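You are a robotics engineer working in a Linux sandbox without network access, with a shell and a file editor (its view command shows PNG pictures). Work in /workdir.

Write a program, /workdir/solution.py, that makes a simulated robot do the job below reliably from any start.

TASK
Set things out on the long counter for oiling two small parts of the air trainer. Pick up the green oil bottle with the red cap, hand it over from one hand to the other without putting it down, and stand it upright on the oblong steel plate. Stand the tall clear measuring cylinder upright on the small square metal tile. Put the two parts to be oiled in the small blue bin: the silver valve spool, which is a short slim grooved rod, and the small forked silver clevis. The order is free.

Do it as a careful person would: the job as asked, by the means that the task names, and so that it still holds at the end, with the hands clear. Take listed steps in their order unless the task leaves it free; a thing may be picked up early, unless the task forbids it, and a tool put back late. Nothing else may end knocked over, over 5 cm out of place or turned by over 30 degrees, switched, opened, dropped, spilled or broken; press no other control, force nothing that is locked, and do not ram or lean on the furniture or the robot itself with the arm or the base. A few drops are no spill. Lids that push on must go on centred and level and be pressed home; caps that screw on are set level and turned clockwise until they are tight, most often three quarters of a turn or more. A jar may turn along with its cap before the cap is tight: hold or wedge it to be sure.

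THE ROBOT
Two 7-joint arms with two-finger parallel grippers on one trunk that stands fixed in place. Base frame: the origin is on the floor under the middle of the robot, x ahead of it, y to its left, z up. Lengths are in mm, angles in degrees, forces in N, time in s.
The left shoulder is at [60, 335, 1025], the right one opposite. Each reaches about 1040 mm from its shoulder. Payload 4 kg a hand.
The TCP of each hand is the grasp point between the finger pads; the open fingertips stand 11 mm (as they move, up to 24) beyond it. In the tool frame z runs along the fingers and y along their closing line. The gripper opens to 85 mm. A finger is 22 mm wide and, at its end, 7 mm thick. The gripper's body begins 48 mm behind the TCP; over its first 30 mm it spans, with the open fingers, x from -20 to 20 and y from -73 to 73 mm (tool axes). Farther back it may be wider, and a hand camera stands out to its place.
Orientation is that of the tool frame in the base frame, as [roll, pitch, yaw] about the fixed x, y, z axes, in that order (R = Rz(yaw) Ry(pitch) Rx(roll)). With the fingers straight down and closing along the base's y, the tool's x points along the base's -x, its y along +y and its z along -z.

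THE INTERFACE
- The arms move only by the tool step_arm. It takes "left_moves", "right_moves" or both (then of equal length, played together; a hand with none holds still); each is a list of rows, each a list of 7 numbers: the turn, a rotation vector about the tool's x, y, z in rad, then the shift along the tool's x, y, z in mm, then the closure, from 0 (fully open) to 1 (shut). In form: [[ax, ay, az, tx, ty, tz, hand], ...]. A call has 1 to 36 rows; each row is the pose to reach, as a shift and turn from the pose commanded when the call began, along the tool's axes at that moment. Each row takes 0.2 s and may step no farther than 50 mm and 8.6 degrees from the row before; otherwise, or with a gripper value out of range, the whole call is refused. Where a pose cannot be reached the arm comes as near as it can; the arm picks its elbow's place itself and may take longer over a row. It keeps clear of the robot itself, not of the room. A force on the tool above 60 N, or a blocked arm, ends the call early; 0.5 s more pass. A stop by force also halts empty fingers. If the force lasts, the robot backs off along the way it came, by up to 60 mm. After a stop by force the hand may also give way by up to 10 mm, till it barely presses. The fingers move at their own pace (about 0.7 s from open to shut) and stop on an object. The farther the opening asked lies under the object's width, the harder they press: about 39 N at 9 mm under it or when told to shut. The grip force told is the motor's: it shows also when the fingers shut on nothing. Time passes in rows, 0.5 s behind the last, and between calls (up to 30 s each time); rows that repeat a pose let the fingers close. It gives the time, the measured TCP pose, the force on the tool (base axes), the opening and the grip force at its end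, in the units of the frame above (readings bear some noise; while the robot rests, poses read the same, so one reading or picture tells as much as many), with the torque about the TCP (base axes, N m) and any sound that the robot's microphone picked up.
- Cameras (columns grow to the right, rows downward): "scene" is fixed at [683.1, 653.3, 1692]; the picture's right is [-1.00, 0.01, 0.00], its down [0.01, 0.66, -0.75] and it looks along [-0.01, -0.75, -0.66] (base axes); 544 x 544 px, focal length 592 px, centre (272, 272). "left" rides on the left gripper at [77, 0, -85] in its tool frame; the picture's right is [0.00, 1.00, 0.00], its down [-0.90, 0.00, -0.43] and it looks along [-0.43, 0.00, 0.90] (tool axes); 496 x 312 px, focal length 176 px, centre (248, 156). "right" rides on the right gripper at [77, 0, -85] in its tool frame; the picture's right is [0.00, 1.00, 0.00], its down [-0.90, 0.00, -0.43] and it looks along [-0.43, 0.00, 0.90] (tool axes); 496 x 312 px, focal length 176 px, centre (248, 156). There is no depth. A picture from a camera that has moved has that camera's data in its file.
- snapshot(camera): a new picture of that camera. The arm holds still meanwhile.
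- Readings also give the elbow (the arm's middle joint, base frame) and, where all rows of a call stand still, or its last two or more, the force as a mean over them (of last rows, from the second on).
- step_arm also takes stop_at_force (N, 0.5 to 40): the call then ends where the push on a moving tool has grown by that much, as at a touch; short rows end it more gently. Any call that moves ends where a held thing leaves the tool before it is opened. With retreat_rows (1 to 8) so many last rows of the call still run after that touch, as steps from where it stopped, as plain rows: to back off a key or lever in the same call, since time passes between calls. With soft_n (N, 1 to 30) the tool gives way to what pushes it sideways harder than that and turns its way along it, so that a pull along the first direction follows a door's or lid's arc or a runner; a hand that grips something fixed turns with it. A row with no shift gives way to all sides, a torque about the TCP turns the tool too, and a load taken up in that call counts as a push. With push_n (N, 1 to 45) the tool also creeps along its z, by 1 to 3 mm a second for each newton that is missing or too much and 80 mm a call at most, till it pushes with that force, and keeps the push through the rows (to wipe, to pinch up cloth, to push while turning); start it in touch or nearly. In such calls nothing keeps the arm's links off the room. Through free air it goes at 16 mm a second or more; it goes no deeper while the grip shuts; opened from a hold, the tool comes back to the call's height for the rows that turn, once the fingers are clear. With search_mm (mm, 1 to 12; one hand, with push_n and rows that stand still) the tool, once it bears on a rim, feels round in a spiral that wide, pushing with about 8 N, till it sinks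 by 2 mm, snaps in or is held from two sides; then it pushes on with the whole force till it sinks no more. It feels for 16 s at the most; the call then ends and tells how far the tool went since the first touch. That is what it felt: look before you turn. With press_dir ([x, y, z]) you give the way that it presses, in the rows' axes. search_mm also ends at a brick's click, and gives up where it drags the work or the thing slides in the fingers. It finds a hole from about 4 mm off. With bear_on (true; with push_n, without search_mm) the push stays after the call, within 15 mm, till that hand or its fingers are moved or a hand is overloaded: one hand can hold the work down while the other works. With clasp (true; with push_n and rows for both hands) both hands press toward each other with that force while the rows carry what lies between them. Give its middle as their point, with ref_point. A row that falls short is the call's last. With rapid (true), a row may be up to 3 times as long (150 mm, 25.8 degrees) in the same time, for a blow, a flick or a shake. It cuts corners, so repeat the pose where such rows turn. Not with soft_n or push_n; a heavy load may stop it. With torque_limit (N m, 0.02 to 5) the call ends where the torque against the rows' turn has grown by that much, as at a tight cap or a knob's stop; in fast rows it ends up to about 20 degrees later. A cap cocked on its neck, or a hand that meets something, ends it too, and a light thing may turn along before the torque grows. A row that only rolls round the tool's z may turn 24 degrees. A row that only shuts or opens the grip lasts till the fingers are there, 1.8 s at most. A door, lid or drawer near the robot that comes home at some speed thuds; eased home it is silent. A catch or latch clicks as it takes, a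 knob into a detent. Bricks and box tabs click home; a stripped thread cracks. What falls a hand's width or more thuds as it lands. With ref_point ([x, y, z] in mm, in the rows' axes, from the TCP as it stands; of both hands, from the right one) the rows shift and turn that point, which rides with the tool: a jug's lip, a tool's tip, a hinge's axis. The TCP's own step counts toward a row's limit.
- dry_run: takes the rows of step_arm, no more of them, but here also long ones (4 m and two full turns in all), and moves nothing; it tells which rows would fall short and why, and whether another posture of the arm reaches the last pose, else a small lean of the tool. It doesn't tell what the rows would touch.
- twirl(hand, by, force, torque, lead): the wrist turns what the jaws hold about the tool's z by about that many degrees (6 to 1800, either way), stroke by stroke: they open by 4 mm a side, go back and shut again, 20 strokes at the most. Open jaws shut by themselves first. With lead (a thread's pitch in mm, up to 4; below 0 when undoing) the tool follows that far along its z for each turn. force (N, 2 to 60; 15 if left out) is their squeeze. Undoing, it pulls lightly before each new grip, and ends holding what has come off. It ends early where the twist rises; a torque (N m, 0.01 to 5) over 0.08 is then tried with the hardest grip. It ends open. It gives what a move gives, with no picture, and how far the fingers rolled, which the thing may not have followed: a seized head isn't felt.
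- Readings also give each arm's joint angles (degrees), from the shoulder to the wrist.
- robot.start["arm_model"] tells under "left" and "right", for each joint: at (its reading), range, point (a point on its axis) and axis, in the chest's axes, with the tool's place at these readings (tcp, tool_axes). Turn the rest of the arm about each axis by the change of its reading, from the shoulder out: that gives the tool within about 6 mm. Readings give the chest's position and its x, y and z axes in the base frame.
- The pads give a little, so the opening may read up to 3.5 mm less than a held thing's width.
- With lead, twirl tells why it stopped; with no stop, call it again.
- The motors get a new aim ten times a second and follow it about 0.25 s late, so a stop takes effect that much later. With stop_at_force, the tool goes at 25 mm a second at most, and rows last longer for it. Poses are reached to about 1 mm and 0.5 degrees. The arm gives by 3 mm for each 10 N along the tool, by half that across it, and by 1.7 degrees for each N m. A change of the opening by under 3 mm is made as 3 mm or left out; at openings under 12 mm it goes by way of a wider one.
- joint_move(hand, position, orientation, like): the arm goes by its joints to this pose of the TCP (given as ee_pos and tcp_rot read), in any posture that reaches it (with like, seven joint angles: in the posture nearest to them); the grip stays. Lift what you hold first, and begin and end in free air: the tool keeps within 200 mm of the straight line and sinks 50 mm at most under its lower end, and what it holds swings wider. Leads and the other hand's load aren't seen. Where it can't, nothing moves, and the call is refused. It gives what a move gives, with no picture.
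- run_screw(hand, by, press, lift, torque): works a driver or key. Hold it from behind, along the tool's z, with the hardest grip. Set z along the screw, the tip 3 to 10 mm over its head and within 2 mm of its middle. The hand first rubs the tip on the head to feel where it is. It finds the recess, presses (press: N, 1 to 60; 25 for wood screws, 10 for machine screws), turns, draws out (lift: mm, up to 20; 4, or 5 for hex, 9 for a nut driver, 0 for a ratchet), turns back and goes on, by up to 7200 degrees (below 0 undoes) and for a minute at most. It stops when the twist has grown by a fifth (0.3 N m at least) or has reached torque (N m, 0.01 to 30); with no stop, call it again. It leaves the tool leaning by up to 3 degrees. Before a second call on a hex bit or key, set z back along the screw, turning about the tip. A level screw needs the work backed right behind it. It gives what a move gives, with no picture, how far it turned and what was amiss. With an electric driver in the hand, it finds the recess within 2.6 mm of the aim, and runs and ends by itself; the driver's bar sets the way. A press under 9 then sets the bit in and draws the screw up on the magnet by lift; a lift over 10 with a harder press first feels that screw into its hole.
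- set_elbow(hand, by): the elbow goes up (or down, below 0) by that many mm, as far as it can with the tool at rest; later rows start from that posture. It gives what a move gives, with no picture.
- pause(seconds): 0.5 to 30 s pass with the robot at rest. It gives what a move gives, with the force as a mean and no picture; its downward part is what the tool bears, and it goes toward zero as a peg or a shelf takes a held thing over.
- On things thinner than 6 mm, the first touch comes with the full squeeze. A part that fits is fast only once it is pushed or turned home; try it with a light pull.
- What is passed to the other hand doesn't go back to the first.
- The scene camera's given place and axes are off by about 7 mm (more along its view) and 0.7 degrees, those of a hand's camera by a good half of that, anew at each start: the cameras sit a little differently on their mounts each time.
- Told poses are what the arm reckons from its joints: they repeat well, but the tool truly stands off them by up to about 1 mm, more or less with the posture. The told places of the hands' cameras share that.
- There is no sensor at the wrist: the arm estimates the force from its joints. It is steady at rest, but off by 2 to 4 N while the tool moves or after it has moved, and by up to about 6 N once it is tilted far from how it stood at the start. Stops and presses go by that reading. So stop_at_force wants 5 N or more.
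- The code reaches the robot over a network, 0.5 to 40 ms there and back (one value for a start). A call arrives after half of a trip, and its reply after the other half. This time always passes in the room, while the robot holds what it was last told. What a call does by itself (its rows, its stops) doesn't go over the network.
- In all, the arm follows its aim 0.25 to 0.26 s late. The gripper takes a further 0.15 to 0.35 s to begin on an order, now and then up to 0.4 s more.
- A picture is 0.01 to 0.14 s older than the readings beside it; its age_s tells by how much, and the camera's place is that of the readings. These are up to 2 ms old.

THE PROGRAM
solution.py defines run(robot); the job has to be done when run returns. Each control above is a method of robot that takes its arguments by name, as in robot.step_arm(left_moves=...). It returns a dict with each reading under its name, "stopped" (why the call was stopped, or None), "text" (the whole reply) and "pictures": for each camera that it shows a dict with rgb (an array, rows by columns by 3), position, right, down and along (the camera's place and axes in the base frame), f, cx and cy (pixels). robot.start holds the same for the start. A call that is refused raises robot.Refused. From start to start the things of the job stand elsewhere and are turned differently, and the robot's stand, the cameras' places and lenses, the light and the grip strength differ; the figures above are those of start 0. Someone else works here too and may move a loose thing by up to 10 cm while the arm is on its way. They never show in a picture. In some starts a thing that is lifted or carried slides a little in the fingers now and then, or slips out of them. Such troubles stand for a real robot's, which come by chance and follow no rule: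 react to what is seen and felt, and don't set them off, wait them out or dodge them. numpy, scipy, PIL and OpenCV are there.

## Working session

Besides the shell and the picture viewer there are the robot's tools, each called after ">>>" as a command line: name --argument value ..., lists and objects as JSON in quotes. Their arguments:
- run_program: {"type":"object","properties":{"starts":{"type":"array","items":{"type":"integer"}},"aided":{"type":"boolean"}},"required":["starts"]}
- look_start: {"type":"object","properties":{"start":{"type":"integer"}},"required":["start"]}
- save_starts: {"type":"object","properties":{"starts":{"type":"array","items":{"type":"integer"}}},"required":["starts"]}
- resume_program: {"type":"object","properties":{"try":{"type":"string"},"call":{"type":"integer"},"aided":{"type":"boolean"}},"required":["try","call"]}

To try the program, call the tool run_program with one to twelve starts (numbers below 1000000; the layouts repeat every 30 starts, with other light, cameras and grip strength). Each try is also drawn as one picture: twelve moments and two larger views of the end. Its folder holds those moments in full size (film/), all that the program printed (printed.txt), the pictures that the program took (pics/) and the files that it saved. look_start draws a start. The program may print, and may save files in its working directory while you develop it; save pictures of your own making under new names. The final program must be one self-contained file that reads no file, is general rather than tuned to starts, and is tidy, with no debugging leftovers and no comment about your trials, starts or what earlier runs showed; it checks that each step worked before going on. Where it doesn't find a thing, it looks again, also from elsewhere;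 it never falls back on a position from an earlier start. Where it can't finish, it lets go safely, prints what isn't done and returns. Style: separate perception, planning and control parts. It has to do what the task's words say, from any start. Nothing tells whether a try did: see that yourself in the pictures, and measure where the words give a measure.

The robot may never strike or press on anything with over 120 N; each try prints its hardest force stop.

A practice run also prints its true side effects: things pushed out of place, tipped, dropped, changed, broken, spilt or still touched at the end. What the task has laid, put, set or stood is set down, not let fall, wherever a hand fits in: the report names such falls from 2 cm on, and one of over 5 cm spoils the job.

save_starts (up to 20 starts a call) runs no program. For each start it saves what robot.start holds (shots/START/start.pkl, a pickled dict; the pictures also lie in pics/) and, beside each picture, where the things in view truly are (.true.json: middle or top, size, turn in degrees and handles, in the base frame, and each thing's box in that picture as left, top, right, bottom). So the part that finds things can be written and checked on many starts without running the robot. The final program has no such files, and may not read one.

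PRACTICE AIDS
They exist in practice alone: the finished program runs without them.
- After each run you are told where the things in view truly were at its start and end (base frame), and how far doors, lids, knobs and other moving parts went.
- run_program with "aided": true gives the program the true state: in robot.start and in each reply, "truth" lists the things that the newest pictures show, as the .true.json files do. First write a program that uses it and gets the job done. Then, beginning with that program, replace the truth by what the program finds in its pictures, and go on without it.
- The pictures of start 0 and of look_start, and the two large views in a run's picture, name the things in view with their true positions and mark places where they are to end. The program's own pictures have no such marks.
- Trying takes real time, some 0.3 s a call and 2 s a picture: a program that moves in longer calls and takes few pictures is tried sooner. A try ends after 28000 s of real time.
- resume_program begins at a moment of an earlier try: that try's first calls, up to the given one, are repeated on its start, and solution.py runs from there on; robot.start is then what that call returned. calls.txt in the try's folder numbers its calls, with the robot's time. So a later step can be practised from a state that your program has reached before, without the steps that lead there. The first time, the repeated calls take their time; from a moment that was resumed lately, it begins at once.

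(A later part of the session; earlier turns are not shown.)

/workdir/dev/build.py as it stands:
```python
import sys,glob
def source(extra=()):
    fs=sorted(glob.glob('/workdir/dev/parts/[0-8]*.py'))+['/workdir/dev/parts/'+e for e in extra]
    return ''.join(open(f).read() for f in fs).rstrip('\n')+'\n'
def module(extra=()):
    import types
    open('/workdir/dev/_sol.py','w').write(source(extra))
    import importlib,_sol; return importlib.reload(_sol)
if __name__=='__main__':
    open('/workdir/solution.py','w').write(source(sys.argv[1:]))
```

```bash
cd /workdir/dev; sed -n 450,870p parts/20_planning.py
```

```text
    def endwise(self):
        return abs(self.axis[1]) > 0.7

    @cached_property
    def balls(self):
        """Balls round the held thing, in the tool frame."""
        if self.name not in PROFILES:
            long, _, thick = SIZES[self.name]
            spots = np.linspace(thick - long, long - thick, 5) / 2
            frame = np.array([self.axis, np.cross(self.axis, self.up), self.up])
            corners = grid(*[(-1, 1)] * 3).reshape(-1, 3) * (np.array(SIZES[self.name]) / 2 - 1) @ frame
            return np.array([(*(self.centre + s * self.axis), thick / 2) for s in spots]
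                            + [(*(self.centre + corner), 1) for corner in corners if self.name == "clevis"])
        half = SIZES[self.name][2] / 2
        radius = SIZES[self.name][0] / 2
        across = np.array([(0, 1, 0), np.cross(self.axis, (0, 1, 0))])
        rim = (radius - 6) * level(np.arange(0, 360, 45))[:, :2] @ across + (6 - half) * self.axis
        core = [(*(self.centre + (h - half) * self.axis), radius_at(self.name, h))
                for h in np.linspace(radius, 2 * half - 12, 7)]
        return np.array(core + [(*(self.centre + point), 6) for point in rim])

    def ends_at(self, poses):
        """Balls round the pads and the held thing at poses of the hand."""
        balls = np.vstack([pad_balls(self.width), self.balls])
        return carried(balls, poses[..., :3], tool_axes(poses[..., 3], poses[..., 4]))

    def hang(self, pitch):
        """How far the load or the fingertips reach below the TCP."""
        ends = self.ends_at(np.multiply.outer(pitch, (0, 0, 0, 0, 1)))
        return (ends[..., 3] - ends[..., 2]).max(-1)

    def hovering(self, pose):
        """The pose over a given one at which a carry ends."""
        return raised(pose, max(COUNTER + self.carry_heights[0] + self.hang(pose[4]) - pose[2], 0))

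    def poses(self, centre, headings, pitch):
        """Poses of the hand that have the thing's middle at the given place."""
        headings, pitch = np.broadcast_arrays(np.array(headings, float), pitch)
        position = centre - tool_axes(headings, pitch) @ self.centre
        return np.concatenate([position, np.stack([headings, pitch], -1)], -1)

    def thing_at(self, position, axes):
        """The held thing, with the tool at that pose."""
        return Thing(self.name, position + axes @ self.centre, axes @ self.axis)

    def holding(self, centre, position, axes):
        """This grip with the thing's middle at a place, but midway between the pads, and the tool at that pose."""
        return replace(self, centre=(centre - position) @ axes * (1, 0, 1))


def vessel_grip(name, height, pitch):
    """A grip round an upright vessel, at a height over its foot."""
    axes = tool_axes(0.0, pitch)
    centre = (SIZES[name][2] / 2 - height) * UP + (1 if name == "bottle" else 4, 0, 0)
    return Grip(name, 2 * radius_at(name, height), centre @ axes, UP @ axes, UP @ axes, 0.3 * (pitch - 30))


def part_grip(name, endwise, pitch, play, ahead, tip_gap):
    """A grip on a lying part, by its ends or across, with the fingertips just over the surface.

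    The part's middle lies so far ahead of the middle of the pads.
    """
    width, middle = SIZES[name][0 if endwise else 1], SIZES[name][2] / 2
    tip, p = fingertip(width), np.radians(pitch)
    corner = tip * np.array([np.cos(p), 0, -np.sin(p)]) - PAD_HALF_WIDTH * np.array([np.sin(p), 0, np.cos(p)])
    rise = middle - tip_gap
    behind = rise / np.tan(p)
    before = min(rise * np.tan(p), 2 * PAD_HALF_WIDTH / np.sin(p) - behind)
    axes = tool_axes(0.0, pitch)
    centre = corner + ((before - behind) / 2 + ahead * (1 if endwise else 2), 0, rise)
    axis = np.array([0.0, 1, 0]) if endwise else axes[0]
    merit = 4 - 0.25 * abs(85 - pitch) - 10 * endwise - abs(ahead) - 2 * tip_gap
    return Grip(name, width, centre @ axes, axis, UP @ axes, merit, play)


def backed_off(poses, distance):
    back = -distance * tool_axes(poses[..., 3], poses[..., 4])[..., 2]
    return poses + np.concatenate([back, 0 * back[..., :2]], -1)


def raised(poses, height):
    return poses + np.array([0, 0, height, 0, 0])


@dataclass
class Choice:
    """A rated way to take or leave a thing. A take names how it is left, and a place if that isn't the goal."""

    score: float = -np.inf
    hand: str = None
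    grip: Grip = None
    pose: np.ndarray = None
    leave: "Choice" = None
    aside: Thing = None

    def __bool__(self):
        return bool(np.isfinite(self.score))

    def adapted_to(self, grip):
        """The pose that has the thing at the same place, after it has slid in the hand."""
        thing = self.grip.thing_at(self.pose[:3], tool_axes(*self.pose[3:]))
        return replace(self, grip=grip, pose=grip.poses(thing.centre, *self.pose[3:]))


def best(choices):
    return max(choices, key=lambda choice: choice.score, default=Choice())


def jointly(*scores):
    """The score of steps that all have to work: mostly that of the worst."""
    return min(scores) + 0.1 * (np.mean(scores) - min(scores)) if np.isfinite(min(scores)) else -np.inf


def in_place(name, things, slack=1.0):
    """Whether a thing is seen to rest well on or in its goal."""
    thing, goal = things.get(name), things.get(GOALS[name])
    if thing is None or goal is None:
        return False
    offset = abs((thing.centre - goal.centre) @ turn_about(UP, goal.yaw))[:2]
    if name in PARTS:
        return offset.max() < BIN_INSIDE and thing.centre[2] < goal.top
    allowed = 10 * slack + np.array([PLATE_LEEWAY * (name == "bottle"), 0])
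    return thing.standing and support_of(thing, things) == goal.name and (offset < allowed).all()


@dataclass
class Planner:
    """Chooses hands, grips and poses. Once the bottle is handed over, only its keeper takes it."""

    arms: dict
    things: dict
    giver: str = None
    keeper: str = None
    failures: tuple = ()
    leeway: float = 0.0

    def having(self, *things):
        return replace(self, things={**self.things, **{thing.name: thing for thing in things}})

    def space(self, hand, without=None, other=None):
        things = {name: thing for name, thing in self.things.items() if name != without}
        return Space(self.arms[hand], things, other, leeway=self.leeway)

    def hands_for(self, name):
        return (self.keeper,) if name == "bottle" and self.keeper else HANDS

    def shunned(self, hand, poses):
        """A penalty for poses like those that have failed before."""
        return sum(25.0 * (length(pose_change(pose, poses)) < 20) for failed, pose in self.failures if failed == hand)

    def draw(self, hand, thing):
        """The change of pose that draws a far bottle along the counter to where the arm can lift it."""
        spoke = (self.arms[hand].shoulder - thing.centre) * (1, 1, 0)
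        needed = thing is self.things.get("bottle") and support_of(thing, self.things) == "counter"
        return np.append(needed * max(length(spoke) - LIFTING_REACH, 0) * unit(spoke), (0, 0))

    def choose(self, hand, grip, thing, poses, merits=0.0, other=None):
        """The best of some poses at a thing, for coming or going empty and for rising or sinking with it."""
        space, touch = self.space(hand, thing.name, other), ("counter", support_of(thing, self.things))
        empty = np.stack([backed_off(poses, share * APPROACH) for share in (0, 0.3, 0.65, 1)], 1)
        draw = self.draw(hand, thing)
        if length(draw) > LONGEST_DRAW:
            return Choice()
        loaded = np.stack([poses, raised(poses, grip.lift * (other is None))], 1) + draw
        scores = self.space(hand, thing.name).rate(loaded, grip.width, None if grip.name in PARTS else grip, touch)
        able = np.isfinite(scores)
        if able.any():
            scores[able] = np.minimum(scores[able], space.rate(empty[able], grip.opening, touch=touch))
        scores += grip.merit + merits - 0.25 * length(draw) - self.shunned(hand, poses)
        return Choice(scores.max(), hand, grip, poses[scores.argmax()])

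    # Ways to take and to leave things

    def stand(self, hand, grip, thing, heading=None, other=None):
        """The best pose at which a grip meets an upright vessel, near a heading if one is given."""
        headings = self.space(hand).outward(thing.centre) + np.arange(-90, 91, 7.5)
        merits = 0.0 if heading is None else -0.12 * abs(wrap(headings - heading))
        return self.choose(hand, grip, thing, grip.poses(thing.centre, headings, grip.upright_pitch), merits, other)

    def on_goal(self, name, along=0.0):
        goal = self.things[GOALS[name]]
        return upright(name, goal.centre + along * goal.axis, goal.top)

    def onto_goal(self, hand, grip, heading=None):
        """The best pose for standing a vessel on its goal; on the plate a little nearer if that is far."""
        choices = [self.stand(hand, grip, self.on_goal(grip.name), heading)]
        if grip.name == "bottle" and choices[0].score < 5:
            plate = self.things["plate"]
            nearer = np.sign((self.arms[hand].shoulder - plate.centre) @ plate.axis)
            for along in (PLATE_LEEWAY / 2, PLATE_LEEWAY):
                choice = self.stand(hand, grip, self.on_goal("bottle", nearer * along), heading)
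                choices.append(replace(choice, score=choice.score - 0.3 * along))
        return best(choices)

    def bin_poses(self, hand, grip):
        """Poses at which a part can be let go in the bin, and their scores: the lower the better."""
        box, space = self.things["bin"], self.space(hand, grip.name)
        pitches = (90, 75, 60) if grip.endwise else (grip.upright_pitch,)
        options = []
        for turn, pitch, aside, ahead in product(range(0, 360, 45), pitches, range(-24, 25, 8), (0, 14)):
            along, across = level(box.yaw + turn + np.array([0, 90]))
            if not (grip.endwise and ahead):
                shift = aside * along if grip.endwise else aside * across + ahead * along
                options.append(grip.poses(box.centre + shift, box.yaw + turn, pitch))
        options = np.array(options)
        options[:, 2] = box.seat + grip.hang(options[:, 4])
        poses, scores = [], []
        for drop, cost in DROP_COSTS.items():
            if np.max(scores, initial=-np.inf) < AMPLE_MARGIN - cost:
                rows = np.stack([raised(options, height) for height in (drop, 25, 45, OVER_BIN)], 1)
                poses.append(rows[:, 0])
                scores.append(space.rate(rows, grip.width + BIN_PLAY, grip, ("counter",), 8.0) - cost)
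        poses = np.vstack(poses)
        return poses, np.concatenate(scores) - self.shunned(hand, poses)

    @cached_property
    def room_for_spool(self):
        """If the spool is still to be laid, the best ways to do it: their scores and the balls of the room needed."""
        take = "spool" in self.things and not in_place("spool", self.things) and self.part_transfer("spool")
        if not take:
            return None
        poses, scores = self.bin_poses(take.hand, take.grip)
        top = np.argsort(-scores)[:30]
        return scores[top] - scores.max(), take.grip.ends_at(poses[top])

    def into_bin(self, hand, grip, heading=None):
        """The best pose at which to let a part go in the bin, leaving room for the other."""
        box = self.things["bin"]
        poses, scores = self.bin_poses(hand, grip)
        laid = carried(grip.balls, poses[:, :3], tool_axes(poses[:, 3], poses[:, 4]))
        if grip.name == "spool" and not in_place("clevis", self.things):
            scores += 0.7 * np.minimum(length((laid.mean(1)[:, :3] - box.centre)[:, :2]), 16)
        if grip.name == "clevis" and self.room_for_spool:
            losses, needed = self.room_for_spool
            laid[..., 2] -= (poses[:, 2] - grip.hang(poses[:, 4]) - box.seat)[:, None]
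            scores += (losses - 3 * np.clip(8 - ball_gap(laid[:, None], needed), 0, 11)).max(-1)
        if heading is not None:
            outward = self.space(hand).outward(box.centre)
            scores -= 0.08 * abs(wrap(poses[:, 3] - outward) - wrap(heading - outward))
        return Choice(scores.max(), hand, grip, poses[scores.argmax()])

    def put_aside(self, hand, grip, pose):
        """The nearest pose at which a load can be left on bare counter."""
        space = self.space(hand)
        radius = (SIZES[grip.name][0] + 1) / 2
        choice = Choice()
        for distance, direction in [(0, 0), *product((30, 60, 100, 160), range(0, 360, 45))]:
            place = pose[:3] + tool_axes(pose[3], pose[4]) @ grip.centre + distance * level(direction)
            place[2] = COUNTER + SIZES[grip.name][2] / 2
            bare = space.ground_gap(place) > radius + min(distance / 2, 15)
            if bare and place[0] > min(pose[0] - 10, SAFE_FROM_EDGE) and choice.score < 25 - 0.5 * distance:
                headings = np.append(pose[3], space.outward(place) + np.arange(-60, 61, 20))
                merits = -0.5 * distance - 0.3 * np.minimum(abs(wrap(headings - pose[3])), 60)
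                poses = grip.poses(place, headings, grip.upright_pitch)
                choice = best([choice, self.choose(hand, grip, Thing(grip.name, place, UP), poses, merits)])
        return choice

    # Whole transfers

    def part_transfer(self, name):
        return next(filter(None, (self.part_transfer_with(name, *kind) for kind in PART_GRIPS)), Choice())

    def part_transfer_with(self, name, play, shifts, tip_gaps, leeway):
        part, plans = self.things[name], []
        for endwise, hand in product((False, True), HANDS):
            takes = []
            for pitch, ahead, tip_gap in product((90, 80, 70, 60, 50, 42), shifts, tip_gaps):
                grip = part_grip(name, endwise, pitch, play, ahead, tip_gap)
                poses = grip.poses(part.centre, part.yaw + 90 * endwise + np.array([0, 180]), pitch)
                takes.append(replace(self, leeway=leeway).choose(hand, grip, part, poses))
            for take in sorted(filter(None, takes), key=lambda choice: -choice.score)[:2]:
                if take.score > best(plans).score - 3:
                    leave = self.into_bin(hand, take.grip, take.pose[3])
                    plans.append(replace(take, score=jointly(take.score, 10 + leave.score), leave=leave))
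        return best(plans)

    def vessel_transfer(self, name, aside=None):
        """One hand moves a standing vessel onto its goal, or to a place aside."""
        plans = []
        for hand, pitch in product(self.hands_for(name), (10, 18, 25, 32)):
            grip = vessel_grip(name, HIGH_GRIPS[name], pitch)
            take = self.stand(hand, grip, self.things[name])
            if take:
                leave = self.stand(hand, grip, aside) if aside else self.onto_goal(hand, grip)
                plans.append(replace(take, score=jointly(take.score, leave.score), leave=leave, aside=aside))
        return best(plans)

    def bottle_transfer(self):
        """One hand takes the bottle high or low; the other takes it over there where it is free."""
        high = [vessel_grip("bottle", HIGH_GRIPS["bottle"], pitch) for pitch in (8, 15, 22)]
        low = [vessel_grip("bottle", LOW_GRIP, pitch) for pitch in (10, 14, 18)]
        plans = []
        for giver, (first, second) in product(HANDS, ((high, low), (low, high))):
            take = best(self.stand(giver, grip, self.things["bottle"]) for grip in first)
            if take:
                leave = best(self.onto_goal(OTHER[giver], grip) for grip in second)
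                score = jointly(take.score, leave.score) + 30 * (giver == self.giver)
                plans.append(replace(take, score=score, leave=leave))
        return best(plans)

    def righting(self, name):
        """One hand takes a lying vessel from above, to stand it up nearby."""
        vessel, plans = self.things[name], []
        for hand, height, pitch in product(self.hands_for(name), (80, 60, 100), (4, 12, 20)):
            grip = vessel_grip(name, height, pitch)
            poses = grip.poses(vessel.centre, [vessel.yaw], pitch + 90)
            take = self.choose(hand, grip, vessel, poses, -0.2 * abs(height - 80))
            plans.append(replace(take, aside=vessel))
        return best(plans)

    def transfer(self, name):
        if name in PARTS:
            return self.part_transfer(name)
        if not self.things[name].standing:
            return self.righting(name)
        return self.bottle_transfer() if name == "bottle" and not self.keeper else self.vessel_transfer(name)

    def detour(self, side, start, goal):
        """A penalty for a way of the bottle that is roundabout or high."""
        space = self.space(side.hand, "bottle")
        poses = space.haul(space.arm.inverse(start), start, goal, side.grip, "plate")
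        if poses is None:
            return 100.0
        return 0.08 * max(length(np.diff(poses[:, :3], axis=0)).sum() - length((goal - start)[:3]) - 25, 0)

    def meeting(self, take, start):
        """The pose in which the giver offers the bottle: low, over bare counter and on its way."""
        giver, receiver = take, take.leave
        places = grid(np.arange(520.0, 821, 60), np.arange(-420, 241, 60), (0, 60, 140)).reshape(-1, 3)
        costs = 0.25 * places[:, 2] + 0.03 * sum(length((places - side.pose[:3])[:, :2]) for side in (giver, receiver))
        costs += 0.6 * np.clip(60 - self.space(giver.hand, "bottle").ground_gap(places), 0, 40)
        places[:, 2] += COUNTER + giver.grip.carry_heights[0] + SIZES["bottle"][2] / 2
        sides = []
        for side in (giver, receiver):
            headings = (-1 if side.hand == "left" else 1) * np.array([20, 35, 50, 65, 80])
            poses = side.grip.poses(places[:, None], headings + np.zeros((len(places), 1)), side.grip.upright_pitch)
            rows = np.stack([poses, backed_off(poses, APPROACH)], -2).reshape(-1, 2, 5)
            space = self.space(side.hand, "bottle")
            scores = np.minimum(space.rate(rows, FULL_OPENING), space.rate(rows[:, :1], side.grip.width, side.grip))
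            sides.append((poses, scores.reshape(poses.shape[:2]) - self.shunned(side.hand, poses)))
        (gives, give_scores), (takes, take_scores) = sides
        scores = np.minimum(give_scores[:, :, None], take_scores[:, None, :]) - costs[:, None, None]
        scores -= 0.4 * np.maximum(110 - abs(gives[:, :, None, 3] - takes[:, None, :, 3]), 0)
        plans = {}
        for index in np.argsort(-scores, axis=None)[:200]:
            place, i, j = np.unravel_index(index, scores.shape)
            score, give, get = scores[place, i, j], gives[place, i], takes[place, j]
            if len(plans) == MEETINGS_TRIED or score <= best(plans.values()).score:
                break
            pair = [np.vstack(self.arms[hand].balls(self.arms[hand].inverse(pose), FULL_OPENING))
                    for hand, pose in ((giver.hand, give), (receiver.hand, get))]
            if place not in plans and ball_gap(*pair) > 4:
                score -= self.detour(giver, start, give)
                score -= self.detour(receiver, get, receiver.grip.hovering(receiver.pose))
                plans[place] = Choice(score, giver.hand, giver.grip, give)
        return best(plans.values())

    def take_over(self, hand, held, bottle, other):
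        """The best way to take the bottle above or below the grip in which the other hand holds it."""
        below = min(LOW_GRIP, held.height - GRIP_SPACING + 3)
        above = max(HIGH_GRIPS["bottle"], held.height + GRIP_SPACING - 3)
        plans = []
        for height, pitch in product((below, above), (4, 10, 14, 18, 22)):
            grip = vessel_grip("bottle", height, pitch)
            take = 18 < height < HIGHEST_HOLD - 6 and self.stand(hand, grip, bottle, other=other)
            if take:
                plans.append(replace(take, score=jointly(take.score + 12, self.onto_goal(hand, grip).score)))
        return best(plans)

    # The order

    def best_order(self, names):
        """The open transfers as choices, in the order whose worst step is best."""
        known = {}

        def steps(order):
            for i, name in enumerate(order):
                moved = tuple(sorted(set(order[:i]) & set(PROFILES)))
                if (name, moved) not in known:
                    known[name, moved] = self.having(*map(self.on_goal, moved)).transfer(name)
                yield name, known[name, moved]

        def rating(order):
            scores = np.maximum([choice.score for _, choice in steps(order)], -1000)
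            rolls_about = set(PARTS) <= set(order) and order.index("spool") < order.index("clevis")
            return scores.mean() + min(scores.min(), 20) - 3 * rolls_about

        return dict(steps(max(permutations(names), key=rating)))

    def making_way(self, name):
        """A vessel's move to a free place after which a transfer that can't be done now can be done."""
        plans = []
        places = grid(np.arange(530.0, 831, 75), np.arange(-490, 211, 70), [COUNTER]).reshape(-1, 3)
        for vessel in (self.things[other] for other in PROFILES if other in self.things):
            out_of_reach = upright(vessel.name, (5000, 0), COUNTER)
            if not vessel.standing or not (vessel.name == name or self.having(out_of_reach).transfer(name)):
                continue
            free = places[self.space("left", vessel.name).ground_gap(places) > 65]
            for place in free[np.argsort(length(free - vessel.centre))]:
                after = self.having(upright(vessel.name, place, COUNTER))
                score = after.transfer(name).score
                if score > best(plans).score and GOALS[vessel.name] in self.things:
                    move = self.vessel_transfer(vessel.name, after.things[vessel.name])
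                    plans.append(replace(move, score=min(move.score, score, after.transfer(vessel.name).score)))
                if best(plans).score > 12:
                    break
        return best(plans)

    def next_take(self, names):
        """What to take next, and how."""
        steps = self.best_order(names)
        for name, choice in steps.items():
            if not choice and not self.transfer(name):
                move = self.making_way(name)
                if move:
                    return move
        return next(filter(None, map(self.transfer, steps)), Choice())
```

```bash
cd /workdir/dev; cat parts/30_control.py parts/90_truth.py
```

```text
# --------------------------------------------------------------------------
# Control: the arms
# --------------------------------------------------------------------------

SQUEEZE = 11.0
SLACK_GRIP = 5.0
TOUCH_FORCE = 6.0
BUMP_FORCE = 12.0
MOST_ROWS = 36
REFUSED = "was refused a move"


class Setback(Exception):
    """A step didn't work out; the job gets the hands free, looks again and plans anew."""


class PoorHold(Setback):
    """A load sits so badly in the hand that it has to be put down and taken again."""


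class Body:
    """The two arms: their readings, their loads and their elementary moves."""

    def __init__(self, robot):
        self.robot = robot
        self.reading = robot.start
        chest = np.array(robot.start["chest position"])
        self.arms = {hand: Arm(robot.start["arm_model"][hand], chest) for hand in HANDS}
        self.closure = dict.fromkeys(HANDS, 0.0)
        self.held = dict.fromkeys(HANDS)

    def joints(self, hand):
        return np.array(self.reading[f"{hand}_joint angles"])

    def opening(self, hand):
        return min(self.reading[f"{hand}_opening"], FULL_OPENING)

    def tool(self, hand):
        axes = Rotation.from_euler("xyz", self.reading[f"{hand}_tcp_rot"], degrees=True).as_matrix()
        return np.array(self.reading[f"{hand}_ee_pos"]), axes

    def pose(self, hand):
        return pose_of(*self.tool(hand))

    def load(self, hand):
        return self.held[hand].thing_at(*self.tool(hand))

    def balls(self, hand, loaded=True):
        load = self.held[hand] if loaded else None
        return np.vstack(self.arms[hand].balls(self.joints(hand), self.opening(hand), load))

    def feels(self, hand, grip):
        """Whether the fingers stand as they do round that grip's thing. A small part won't stay in a slack grip."""
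        slack = grip.name in PARTS and self.reading[f"{hand}_grasp_force"] < SLACK_GRIP
        return -6 < self.opening(hand) - grip.width < 5 and not slack

    def call(self, control, **arguments):
        """Runs a control and gives the reason why it stopped early, if it did."""
        try:
            self.reading = control(**arguments)
        except self.robot.Refused as refusal:
            return f"{REFUSED}: {refusal}"
        return self.reading["stopped"]

    def glide_through(self, hand, poses, feel=None):
        """Moves the tool through poses, one a row; with feel, only until it meets that force."""
        for first in range(0, len(poses), MOST_ROWS):
            some, (position, axes) = poses[first:first + MOST_ROWS], self.tool(hand)
            turns = Rotation.from_matrix(axes.T @ tool_axes(some[:, 3], some[:, 4])).as_rotvec()
            rows = np.column_stack([turns, (some[:, :3] - position) @ axes, np.full(len(some), self.closure[hand])])
            options = {"stop_at_force": feel} if feel else {}
            stopped = self.call(self.robot.step_arm, **{f"{hand}_moves": rows.tolist()}, **options)
            if stopped:
                return stopped
        return None

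    def glide(self, hand, pose, step=12.0, feel=None):
        start = self.pose(hand)
        return self.glide_through(hand, between(start, start + pose_change(start, pose), step), feel)

    def swing(self, hand, leg):
        angles = Rotation.from_matrix(leg.axes).as_euler("xyz", degrees=True)
        return self.call(self.robot.joint_move, hand=hand, position=leg.position.tolist(),
                         orientation=angles.tolist(), like=leg.joints.tolist())

    def set_opening(self, hand, opening):
        closure = float(np.clip(1 - opening / FULL_OPENING, 0, 1))
        if closure != self.closure[hand]:
            self.closure[hand] = closure
            self.call(self.robot.step_arm, **{f"{hand}_moves": [[0, 0, 0, 0, 0, 0, closure]] * 3})


# --------------------------------------------------------------------------
# Control: the job
# --------------------------------------------------------------------------

LOOKOUTS = (
    {"left": ((430, 150, 1250, 0, 65), (670, 130, 1220, -8, 55), (560, 10, 1210, -65, 62)),
     "right": ((430, -430, 1250, 0, 65), (620, -470, 1230, -10, 50), (580, -230, 1210, 65, 62))},
    {"left": ((470, 260, 1150, -20, 75), (770, 200, 1150, -5, 55), (700, -40, 1150, -30, 55)),
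     "right": ((450, -150, 1150, 25, 75), (760, -300, 1150, 0, 55), (560, -600, 1150, -25, 70))},
)
MOST_ROUNDS = 30
MOST_STAGES = 45
MOST_LEGS = 15
TRIES = 3
DEEPEST_SINK = 60.0


class Job:
    """Does the four transfers, looking before, during and after each step."""

    def __init__(self, robot):
        self.body = Body(robot)
        self.world = World()
        self.giver = None
        self.keeper = None
        self.failures = []
        self.ways_out = {}
        self.second_thoughts = 2

    @property
    def planner(self):
        return Planner(self.body.arms, self.world.things, self.giver, self.keeper, self.failures)

    def space(self, hand, blind=False):
        return Space(self.body.arms[hand], self.world.things, self.body.balls(OTHER[hand]), blind)

    # Looking

    def snap(self, camera):
        picture = self.body.robot.snapshot(camera=camera)["pictures"][camera]
        return self.world.view(camera, picture, np.vstack([self.body.balls(hand, loaded=False) for hand in HANDS]))

    def look(self, heeded=None):
        """Brings the things and the loads up to date, and tells whether a plan has to be made anew."""
        body, views = self.body, [self.snap(camera) for camera in CAMERAS]
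        changed, loads = False, {}
        for hand, grip in body.held.items():
            if grip:
                load, (position, axes) = body.load(hand), body.tool(hand)
                loads[grip.name] = seen = seen_in_hand(load, axes[:, 1], views) if grip.name in PROFILES else load
                if seen is not load:
                    body.held[hand], changed = grip.holding(seen.centre, position, axes), True
        return self.world.update(views, loads, heeded) or changed

    def survey(self):
        """Looks from several places for the things that aren't known, and from others if that isn't enough."""
        views = []
        for lookouts in LOOKOUTS:
            missing = [name for name in SIZES if name not in self.world.things]
            if not missing:
                return
            for hand in HANDS if self.world.things else ():
                with suppress(Setback):
                    self.park(hand)
            for hand in HANDS:
                self.body.set_opening(hand, FULL_OPENING)
                for pose in (*lookouts[hand], PARKED[hand]):
                    with suppress(Setback):
                        self.travel(hand, np.array(pose, float), blind=True)
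                        views.append(self.snap(hand))
            views.append(self.snap("scene"))
            doubted = BYSTANDERS if lookouts is LOOKOUTS[-1] else ()
            self.world.find([name for name in SIZES if name in (*missing, *doubted)], views)

    # Moving

    def check(self, hand, stopped=None):
        """Raises a setback if a hand has lost its load or a move was cut short."""
        for holder, grip in self.body.held.items():
            if grip and not self.body.feels(holder, grip):
                self.body.held[holder] = None
                opening = FULL_OPENING if grip.name in PROFILES else grip.width + BIN_PLAY
                self.ways_out.setdefault(holder, (opening, raised(self.body.pose(holder), 130)))
                raise Setback(f"the {holder} hand has no hold of the {grip.name}")
        if stopped:
            raise Setback(f"the {hand} hand {stopped}")

    def travel(self, hand, pose, blind=False, watch=None):
        """Takes an empty hand to a pose through free air; calls watch at the halts on the way."""
        body, barred, legs = self.body, [], []
        for _ in range(MOST_LEGS):
            legs = legs or self.space(hand, blind).legs(body.joints(hand), pose, body.opening(hand), barred, watch)
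            if not legs:
                break
            leg = legs.pop(0)
            stopped = body.swing(hand, leg)
            if stopped and stopped.startswith(REFUSED):
                barred, legs = [*barred, leg.bound_for], []
                continue
            self.check(hand, stopped)
            if not legs:
                return
            if watch and watch():
                legs = []
        raise Setback(f"the {hand} hand has no free way")

    def park(self, hand):
        if length(pose_change(self.body.pose(hand), PARKED[hand])) > 10:
            self.travel(hand, PARKED[hand])

    def withdraw(self, hand):
        """Opens a hand and takes it out by the way that was noted for it."""
        if hand in self.ways_out:
            opening, pose = self.ways_out.pop(hand)
            self.body.held[hand] = None
            self.body.set_opening(hand, opening)
            if self.body.glide(hand, pose):
                self.body.glide(hand, pose, 4.0, BUMP_FORCE)

    def way(self, hand, aim, support):
        """The choice of aim that the load can be hauled to, and the poses on the way there."""
        grip, start = self.body.held[hand], self.body.pose(hand)
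        for _ in range(2 * TRIES):
            choice = (support is None or support in self.world.things) and aim(grip, start)
            if not choice:
                break
            goal = grip.hovering(choice.pose)
            on_the_way_down = np.array([*goal[:2], np.clip(start[2], choice.pose[2], goal[2]), *goal[3:]])
            if length(pose_change(start, on_the_way_down)) < 4:
                return choice, ()
            poses = self.space(hand).haul(self.body.joints(hand), start, goal, grip, support)
            if poses is not None:
                return choice, poses
            self.failures.append((hand, choice.pose))
        raise Setback(f"the {hand} hand has no free way for the {grip.name}")

    def carry(self, hand, aim, support=None, fussy=True):
        """Takes a load in stages to just over the pose that aim chooses, and gives that choice."""
        body, poses = self.body, None
        for _ in range(MOST_STAGES):
            if self.look(support) or poses is None:
                if fussy and body.held[hand].precarious:
                    raise PoorHold(f"the load has slid too far in the {hand} hand")
                choice, poses = self.way(hand, aim, support)
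            if not len(poses):
                if support and not self.world.confirm(support):
                    raise Setback(f"the {support} isn't seen from close by")
                return choice
            stage, poses = np.split(poses, [self.space(hand).stage(poses, choice.grip)])
            self.check(hand, body.glide_through(hand, stage))
            if length((body.pose(hand) - stage[-1])[:3]) > 10:
                self.fail(choice, "falls short")
        raise Setback(f"the {hand} hand doesn't get there")

    def fail(self, choice, how):
        self.failures.append((choice.hand, choice.pose))
        raise Setback(f"the {choice.hand} hand {how} with the {choice.grip.name}")

    # Skills

    def grasp(self, choice, locate):
        """Comes up to a thing, correcting by what locate gives after each look, and shuts the fingers on it."""
        body, hand, grip = self.body, choice.hand, choice.grip
        planned, door = locate(), backed_off(choice.pose, APPROACH)

        def aim():
            thing = locate()
            turn = 0 if thing.standing else wrap(thing.yaw - planned.yaw, 180)
            if length(thing.centre - planned.centre) > 9 or abs(turn) > 12:
                raise Setback(f"the {grip.name} isn't where it was")
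            return grip.poses(thing.centre, choice.pose[3] + turn, choice.pose[4])

        def watch():
            changed = self.look()
            aim()
            return changed

        body.set_opening(hand, grip.opening)
        try:
            self.travel(hand, door, watch=watch)
        except Setback:
            self.failures.append((hand, choice.pose))
            raise
        for distance in (35, 0):
            self.look()
            pose = backed_off(aim(), distance)
            if grip.name in self.world.things and not self.world.confirm(grip.name):
                raise Setback(f"the {grip.name} isn't seen from close by")
            self.ways_out[hand] = grip.opening, door
            body.glide(hand, pose, 8.0, BUMP_FORCE)
            self.check(hand)
            if length((body.pose(hand) - pose)[:3]) > 4:
                self.fail(choice, "can't get at its place")
        body.set_opening(hand, grip.width + 5)
        body.set_opening(hand, grip.width - SQUEEZE)
        if not body.feels(hand, grip):
            if body.opening(hand) < grip.width - SQUEEZE + 3:
                self.world.forget(grip.name)
            self.fail(choice, "has missed its grip")
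        body.held[hand] = grip.holding(locate().centre, *body.tool(hand))

    def pick_up(self, choice):
        hand, name = choice.hand, choice.grip.name
        self.park(OTHER[hand])
        self.grasp(choice, lambda: self.world.things[name])
        draw = self.planner.draw(hand, self.world.things[name])
        del self.world.things[name], self.ways_out[hand]
        pose = self.body.pose(hand) + draw
        if length(draw) > 0:
            self.check(hand, self.body.glide(hand, pose, 4.0))
        self.check(hand, self.body.glide(hand, raised(pose, choice.grip.lift), 7.0))

    def hand_over(self, take):
        """The giver offers the bottle over the counter, and lets go once the other hand holds it."""
        body, giver, receiver = self.body, take.hand, OTHER[take.hand]
        self.giver = giver
        meeting = self.planner.meeting(take, body.pose(giver))
        if not meeting:
            self.fail(take, "finds no place to meet the other")
        self.carry(giver, lambda grip, _: meeting.adapted_to(grip))
        choice = self.planner.take_over(receiver, body.held[giver], body.load(giver), body.balls(giver, loaded=False))
        if not choice:
            self.fail(meeting, "leaves the other no room")
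        self.grasp(choice, lambda: body.load(giver))
        del self.ways_out[receiver]
        self.ways_out[giver] = FULL_OPENING, backed_off(body.pose(giver), APPROACH)
        self.withdraw(giver)
        self.check(receiver)
        self.look()
        if body.load(receiver).foot < COUNTER + 3:
            raise Setback("the bottle has sunk onto the counter")
        self.keeper = receiver

    def set_down(self, choice):
        """Sinks a load until it rests, lets go and backs off."""
        body, hand, pose = self.body, choice.hand, choice.pose.copy()
        surface = pose[2] - choice.grip.hang(pose[4])
        for _ in range(TRIES):
            before = body.pose(hand)[2]
            if before < pose[2] + 12 or not body.glide(hand, raised(pose, 11), 4.0, TOUCH_FORCE):
                body.glide(hand, raised(pose, -DEEPEST_SINK), 1.0, TOUCH_FORCE)
            self.check(hand)
            height = body.pose(hand)[2]
            if height > pose[2] + 4:
                self.look()
                pose[2] = surface + body.held[hand].hang(pose[4])
            borne_again = height > before - 1.5
            if height < pose[2] + (LEAST_SLIDE + 3 if borne_again else 4):
                return self.release(hand, surface, choice.grip.opening, backed_off(body.pose(hand), APPROACH))
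        return self.fail(choice, "meets something on the way down")

    def release(self, hand, surface, opening, way_out):
        load = self.body.load(hand)
        self.ways_out[hand] = opening, way_out
        self.withdraw(hand)
        self.world.things[load.name] = come_to_rest(load, surface)
        self.look()
        self.world.confirm(load.name)

    def stand_on_goal(self, hand):
        goal = GOALS[self.body.held[hand].name]
        self.set_down(self.carry(hand, lambda grip, start: self.planner.onto_goal(hand, grip, start[3]), goal))

    def lay_in_bin(self, hand):
        body, box = self.body, self.world.things.get("bin")

        def aim(grip, start):
            centre = body.load(hand).centre
            if self.world.things["bin"] is not box and self.world.things["bin"].gap_to(centre) > -10:
                body.held[hand] = grip.holding(centre - LEAST_SLIDE * UP, *body.tool(hand))
                raise PoorHold(f"the bin has moved, so the {grip.name} may hang lower than reckoned")
            return self.planner.into_bin(hand, grip, start[3])

        choice = self.carry(hand, aim, "bin")
        body.glide(hand, raised(choice.pose, -1), 3.0, TOUCH_FORCE)
        self.check(hand)
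        floor = self.world.things["bin"].seat
        if body.pose(hand)[2] > max(choice.pose[2] + 4, floor + choice.grip.hang(choice.pose[4]) + 17):
            body.glide(hand, choice.grip.hovering(choice.pose), 8.0)
            self.fail(choice, "meets something in the bin")
        self.release(hand, floor, choice.grip.width + BIN_PLAY, raised(choice.pose, OVER_BIN))

    def put_aside(self, hand, place=None):
        """Leaves a load on bare counter: at a place, or as near as can be."""
        def aim(grip, start):
            planner = self.planner
            return planner.stand(hand, grip, place, start[3]) if place else planner.put_aside(hand, grip, start)

        self.set_down(self.carry(hand, aim, fussy=False))

    def insist(self, hand, action, *arguments):
        """Does something with a load, and again after a setback while the hand still holds it."""
        for tries_left in reversed(range(TRIES)):
            try:
                return action(*arguments)
            except Setback as setback:
                if isinstance(setback, PoorHold) or not (tries_left and self.body.held[hand]):
                    raise
                print(f"Trying again: {setback}.")
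                self.withdraw(OTHER[hand])

    def transfer(self, choice):
        hand, name = choice.hand, choice.grip.name
        self.pick_up(choice)
        if choice.aside:
            return self.put_aside(hand, choice.aside if choice.aside.standing else None)
        if choice.leave.hand != hand:
            self.insist(hand, self.hand_over, choice)
            self.park(hand)
            hand = OTHER[hand]
        return self.insist(hand, self.lay_in_bin if name in PARTS else self.stand_on_goal, hand)

    # The whole

    def undone(self):
        things = self.world.things
        return [name for name in GOALS if not in_place(name, things) or (name == "bottle" and not self.keeper)]

    def get_free(self):
        """Leaves any load in a safe place and takes both hands out from among the things."""
        for hand in list(self.ways_out):
            self.withdraw(hand)
        for hand in HANDS:
            if self.body.held[hand]:
                try:
                    self.park(OTHER[hand])
                    self.insist(hand, self.put_aside, hand)
                except Setback:
                    self.let_down(hand)

    def let_down(self, hand):
        """Sinks a load straight down until it meets something, and lets go there."""
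        body = self.body
        if body.held[hand]:
            pose = body.pose(hand)
            pose[2] = COUNTER + body.held[hand].hang(pose[4]) - 10
            body.glide(hand, pose, 2.0, TOUCH_FORCE)
            self.ways_out[hand] = body.held[hand].opening, backed_off(body.pose(hand), APPROACH)
        self.withdraw(hand)

    def round(self):
        """Does the next open step, or checks the result; tells whether there is nothing left to do."""
        if any(name not in self.world.things for name in (*GOALS, *GOALS.values())):
            self.survey()
        names = [name for name in self.undone() if {name, GOALS[name]} <= set(self.world.things)]
        choice = names and self.planner.next_take(names)
        if choice:
            self.transfer(choice)
            return False
        undone = self.undone()
        for hand in HANDS:
            self.park(hand)
        self.look()
        for name in GOALS:
            self.world.confirm(name)
        if undone and self.second_thoughts:
            self.second_thoughts -= 1
            for name in undone:
                self.world.things.pop(name, None)
            return False
        return self.undone() == undone

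    def do(self):
        for _ in range(MOST_ROUNDS):
            try:
                if self.round():
                    break
            except Setback as setback:
                print(f"Planning anew: {setback}.")
                self.get_free()
                self.look()


def run(robot):
    job = Job(robot)
    try:
        job.do()
    except Exception as error:
        print(f"Giving up: {error!r}.")
        for hand in HANDS:
            job.let_down(hand)
    for name in job.undone():
        print(f"Not done: the {name} isn't known to be set out on or in the {GOALS[name]}.")


# ---- development only: logs the calls and compares what the program believes with the truth
import pickle, sys, time, traceback, copy
np.set_printoptions(precision=1, suppress=True, linewidth=200)
NAMES={'air tool oil can':'bottle','steel slide plate':'plate','measuring cylinder':'cylinder','polished metal tile':'tile','valve spool':'spool','rod clevis':'clevis','parts bin':'bin','power supply box':'supply','valve body':'valve'}
TRUTH={}
RESUME={}
LOG=[]
LOOKS=[]
class Proxy:
    def __init__(s,r): s.r=r; s.start={**RESUME.get('start',{}),**r.start}; s.Refused=r.Refused; s.note(r.start); LOG.append(('start',{},s.start,dict(TRUTH)))
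    def note(s,rep):
        for t in rep.get('truth',[]):
            if t['name'] in NAMES and 'centre' in t: TRUTH[NAMES[t['name']]]={**t,'call':len(LOG)}
            if t['name']=='bin blue' and TRUTH.get('bin',{}).get('call')!=len(LOG): TRUTH['bin']={'centre':[t['top'][0],t['top'][1],t['top'][2]+22],'yaw':t['yaw'],'tilt':0,'call':len(LOG)}
    def __getattr__(s,n):
        def f(**k):
            try: rep=getattr(s.r,n)(**k)
            except s.Refused as e:
                print('  after',len(LOG)-1,n,'REFUSED',str(e)[:90],np.array(k.get('position',0)),np.array(k.get('like',0))); raise
            s.note(rep)
            LOG.append((n,k,{a:b for a,b in rep.items() if a not in('truth',)},dict(TRUTH)))
            if rep['stopped'] and 'as much as' not in rep['stopped']: print('  call',len(LOG)-1,n,rep['stopped'][:90])
            return rep
        return f
def plain(t): return (t.name,np.array(t.centre),np.array(t.axis))
_look=Job.look; _transfer=Job.transfer; _find=World.find; SAID={}
def compare(job,things):
    for n,t in things.items():
        T=TRUTH.get(n)
        if T and len(LOG)-T['call']<=3:
            d=t.centre-np.array(T['centre'])
            if n not in BYSTANDERS and length(d)>6 and length(d-SAID.get(n,0))>3: print('  call',len(LOG)-1,'WRONG',n,d,'tilt',T['tilt']); SAID[n]=d
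def look(s,*a):
    before={n:plain(t) for n,t in s.world.things.items()}; hb={h:(g.name,g.width,g.centre,g.axis,g.up) for h,g in s.body.held.items() if g}; old=dict(s.body.held)
    r=_look(s,*a)
    LOOKS.append(dict(call=len(LOG),before=before,held=hb,after={n:plain(t) for n,t in s.world.things.items()},held_after={h:(g.name,g.width,g.centre,g.axis,g.up) for h,g in s.body.held.items() if g},fits={},mounts=s.world.mounts))
    for n,t in s.world.things.items():
        if n in before and length(t.centre-before[n][1])>9: print('  call',len(LOG)-1,'moved',n,t.centre-before[n][1])
    for h,g in s.body.held.items():
        if g and length(g.centre-old[h].centre)>5: print('  call',len(LOG)-1,'slid',g.name,'to %.0f'%g.height)
    compare(s,{**s.world.things,**{g.name:s.body.load(h) for h,g in s.body.held.items() if g and g.name in PROFILES}})
    return r
def transfer(s,c):
    print(len(LOG)-1,c.grip.name,c.hand[0],'%.0f'%c.score,'aside' if c.aside else ''); return _transfer(s,c)
def find(s,names,views):
    _find(s,names,views)
    for n in names:
        if n not in s.things: print('  NOT FOUND',n)
        elif n in TRUTH and length(s.things[n].centre-TRUTH[n]['centre'])>7: print('  find WRONG',n,s.things[n].centre-TRUTH[n]['centre'])
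Job.look=look; Job.transfer=transfer; World.find=find
_do=Job.do
def do(s):
    if RESUME:
        s.laid=set(RESUME['laid']); s.keeper=RESUME['keeper']; s.world.mounts={k:np.array(v) for k,v in RESUME['mounts'].items()}
        s.world.things={n:Thing(n,np.array(c),np.array(a)) for n,(c,a) in RESUME['things'].items()}; s.body.closure={h:1-s.body.opening(h)/85 for h in HANDS}
        exec(RESUME['code'],{**globals(),'s':s})
    try: _do(s)
    except Exception: traceback.print_exc(file=sys.stdout); raise
Job.do=do
_run=run
def run(robot):
    t=time.process_time()
    try: _run(Proxy(robot))
    finally: pickle.dump(LOG,open('log.pkl','wb')); pickle.dump(LOOKS,open('looks.pkl','wb')); print('calls',len(LOG),'looks',len(LOOKS),'cpu %.0f'%(time.process_time()-t))
```

```bash
cd /workdir/dev; cat show.py looks.py t_hand.py resume.py; cat ../runs/025_start100/printed.txt; echo ------; cat ../runs/025_start101/printed.txt; ls ../runs/025_start100
```

```text
import pickle,sys,glob,numpy as np
np.set_printoptions(precision=1,suppress=True,linewidth=200)
def log(run): return pickle.load(open(glob.glob(f'/workdir/runs/{run}*/log.pkl')[0],'rb'))
if __name__=='__main__':
    L=log(sys.argv[1]); a,b=int(sys.argv[2]),int(sys.argv[3]); thing=sys.argv[4] if len(sys.argv)>4 else None
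    for i in range(a,min(b+1,len(L))):
        n,k,r,T=L[i][:4]
        tr=f" | {np.array(T[thing]['centre'])} y{T[thing]['yaw']:.0f} t{T[thing]['tilt']} age{i-T[thing]['call']}" if thing in T else ''
        if n=='snapshot': print(i,'snap',k['camera'],tr); continue
        h=k.get('hand') or ('left' if 'left_moves' in k else 'right')
        if h+'_ee_pos' not in r: print(i,n); continue
        print(i,n[:5],h[0],'t%.0f'%r['t'],np.array(r[h+'_ee_pos']),np.array(r[h+'_tcp_rot'])[1:],'F',np.array(r[h+'_contact_force']),'o',r[h+'_opening'],r[h+'_grasp_force'],(r['stopped'] or '')[:70],tr)
"""replay of logged looks"""
import show,pickle,glob,numpy as np
from scipy.spatial.transform import Rotation as R
class Run:
    def __init__(s,S,run):
        s.S=S; s.name=run; s.dir=glob.glob(f'/workdir/runs/{run}')[0]; s.L=pickle.load(open(s.dir+'/log.pkl','rb')); s.looks=pickle.load(open(s.dir+'/looks.pkl','rb'))
        st=s.L[0][2]; s.arms={h:S.Arm(st['arm_model'][h],np.array(st['chest position'])) for h in S.HANDS}; s.mounts=s.looks[0]['mounts'] if s.looks else {}
    def reading(s,call):
        while 'left_ee_pos' not in s.L[call][2]: call-=1
        return s.L[call][2]
    def joints(s,call,h): return np.array(s.reading(call)[h+'_joint angles'])
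    def tool(s,call,h):
        r=s.reading(call); return np.array(r[h+'_ee_pos']),R.from_euler('xyz',r[h+'_tcp_rot'],degrees=True).as_matrix()
    def balls(s,call,h,load=None): return np.vstack(s.arms[h].balls(s.joints(call,h),min(85,s.reading(call)[h+'_opening']),load))
    def view(s,call):
        n,k,r,T=s.L[call]; v=s.S.View(k['camera'],r['pictures'][k['camera']],np.vstack([s.balls(call,h) for h in s.S.HANDS])); v.remount(s.mounts.get(k['camera'],np.zeros(6))); return v
    def views(s,look): return [s.view(c) for c in range(look['call']-3,look['call'])]
    def look_at(s,call): return [l for l in s.looks if l['call']-1<=call][-1]
    def things(s,look,key='before'): return {n:s.S.Thing(*t) for n,t in look[key].items()}
    def held(s,look,key='held'): return {h:s.S.Grip(*g) for h,g in look[key].items()}
    def truth(s,call,age=3):
        S=s.S; return {n:S.Thing(n,np.array(t['centre'],float),S.UP if n in S.PROFILES and t['tilt']<60 else S.level(float(t['yaw']))) for n,t in s.L[call][3].items() if call-t['call']<age}
import build,looks,sys,numpy as np,cv2,data
S=build.module(); np.set_printoptions(precision=2,suppress=True,linewidth=220)
R=looks.Run(S,sys.argv[1]); a,b=int(sys.argv[2]),int(sys.argv[3]); ims=[]; last=None
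for lk in R.looks:
    call=lk['call']-1
    if not a-8<=call<=b: continue
    V=R.views(lk); T=R.truth(call,3)
    for h,g in R.held(lk).items():
        if g.name not in S.PROFILES or call<a: continue
        pos,axes=R.tool(call,h); load=g.thing_at(pos,axes); c=S.CAMERAS.index(h)
        m=S.Matcher(g.name,V,{},None,load.centre); shifts=np.array([-load.axis,np.cross(load.axis,axes[:,1])])
        off=S.grid(np.arange(0.0,61,6),np.arange(-6,7,3)); C=load.centre+off.reshape(-1,2)@shifts
        sc=m.rate(C,np.tile(load.axis,(len(C),1)),m.coarse)[0].reshape(off.shape[:2]).max(1)
        slid=(load.centre-T[g.name].centre)@load.axis if g.name in T else np.nan
        near=m.refine(load.centre,load.axis,shifts,axes[:,1]); tr=m.refine(load.centre-np.nan_to_num(slid)*load.axis,load.axis,shifts,axes[:,1])
        per=lambda t:' '.join('%.2f/%.0f'%(e[0]/(e[1]+1e-9),e[1]) for e in (m.evidence(v,*mp,t.centre[None],t.axis[None])[0] for v,mp in zip(V,m.fine)))
        print(call,h,'h%.0f'%g.height,'slid %.0f'%slid,'near %.2f(%.0f) true %.2f(%.0f)'%(near.score,(load.centre-near.thing.centre)@load.axis,tr.score,(load.centre-tr.thing.centre)@load.axis),sc,'|',per(near.thing),'|',per(tr.thing))
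        ims.append(np.hstack([cv2.resize(data.draw(S,v,[load],1),(312*v.rgb.shape[1]//v.rgb.shape[0],312)) for v in V]))
    last=V
cv2.imwrite('m0.png',np.vstack(ims[:4])[...,::-1])
"""resume.py RUN CALL keeper laid,laid [code]: builds solution.py for resume_program"""
import sys,pickle,build,numpy as np
run,call,keeper,laid=sys.argv[1],int(sys.argv[2]),sys.argv[3],sys.argv[4].split(',')
L=pickle.load(open(f'/workdir/runs/{run}/log.pkl','rb')); lk=[l for l in pickle.load(open(f'/workdir/runs/{run}/looks.pkl','rb')) if l['call']-1<=call][-1]
def pl(x): return {k:pl(v) for k,v in x.items()} if isinstance(x,dict) else np.array(x).tolist()
R=dict(start=dict(arm_model=pl(L[0][2]['arm_model'])),keeper=None if keeper=='-' else keeper,laid=laid,mounts=pl(lk['mounts']),things={n:(pl(t[1]),pl(t[2])) for n,t in lk['after'].items()},code=sys.argv[5] if len(sys.argv)>5 else '')
open('/workdir/solution.py','w').write(build.source(['90_truth.py']).replace('RESUME={}',f'RESUME={R!r}'))
17 bottle r 2 
117 cylinder l 36 
164 clevis r 22 
  call 188 step_arm stopped in row 7 (right hand): the held thing left the tool; the commanded pose is now the
Planning anew: the right hand has no hold of the clevis.
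  find WRONG clevis [158.  655.1 -15. ]
213 spool l -1 
  call 217 WRONG clevis [158.  655.1 -15. ] tilt 90
Planning anew: the left hand has no hold of the spool.
258 spool l -4 
  find WRONG clevis [167.6 652.5 -15. ]
  call 356 WRONG clevis [167.6 652.5 -15. ] tilt 90
  find WRONG clevis [156.9 655.1 -15. ]
  call 376 WRONG clevis [156.9 655.1 -15. ] tilt 90
Not done: the clevis isn't known to be set out on or in the bin.
calls 377 looks 62 cpu 144
------
17 bottle r 14 
  call 48 WRONG bottle [ 3.1  8.8 52. ] tilt 7
  call 52 WRONG bottle [11.1 29.  43.4] tilt 35
  call 56 WRONG bottle [ 4.  27.5 46.1] tilt 30
  call 60 moved tile [22.4 15.5  0. ]
Trying again: the left hand can't get at its place with the bottle.
  call 110 step_arm stopped in row 4 (left hand): the held thing left the tool; the commanded pose is now the 
Planning anew: the left hand has no hold of the bottle.
139 cylinder l 29 
190 clevis l 18 
256 bottle l -28 aside
  call 281 step_arm stopped in row 6 (left hand): the held thing left the tool; the commanded pose is now the 
Planning anew: the left hand has no hold of the bottle.
305 bottle l 30 aside
  call 356 slid bottle to 174
  call 356 WRONG bottle [  3.5  -4.2 -42.6] tilt 5
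  call 357 step_arm stopped in row 8 (left hand): the held thing left the tool; the commanded pose is now the 
Planning anew: the left hand has no hold of the bottle.
382 bottle r 44 
478 spool l -5 
calls 533 looks 100 cpu 189
calls.txt
film
film.png
log.pkl
looks.pkl
pics
printed.txt
solution.py
```

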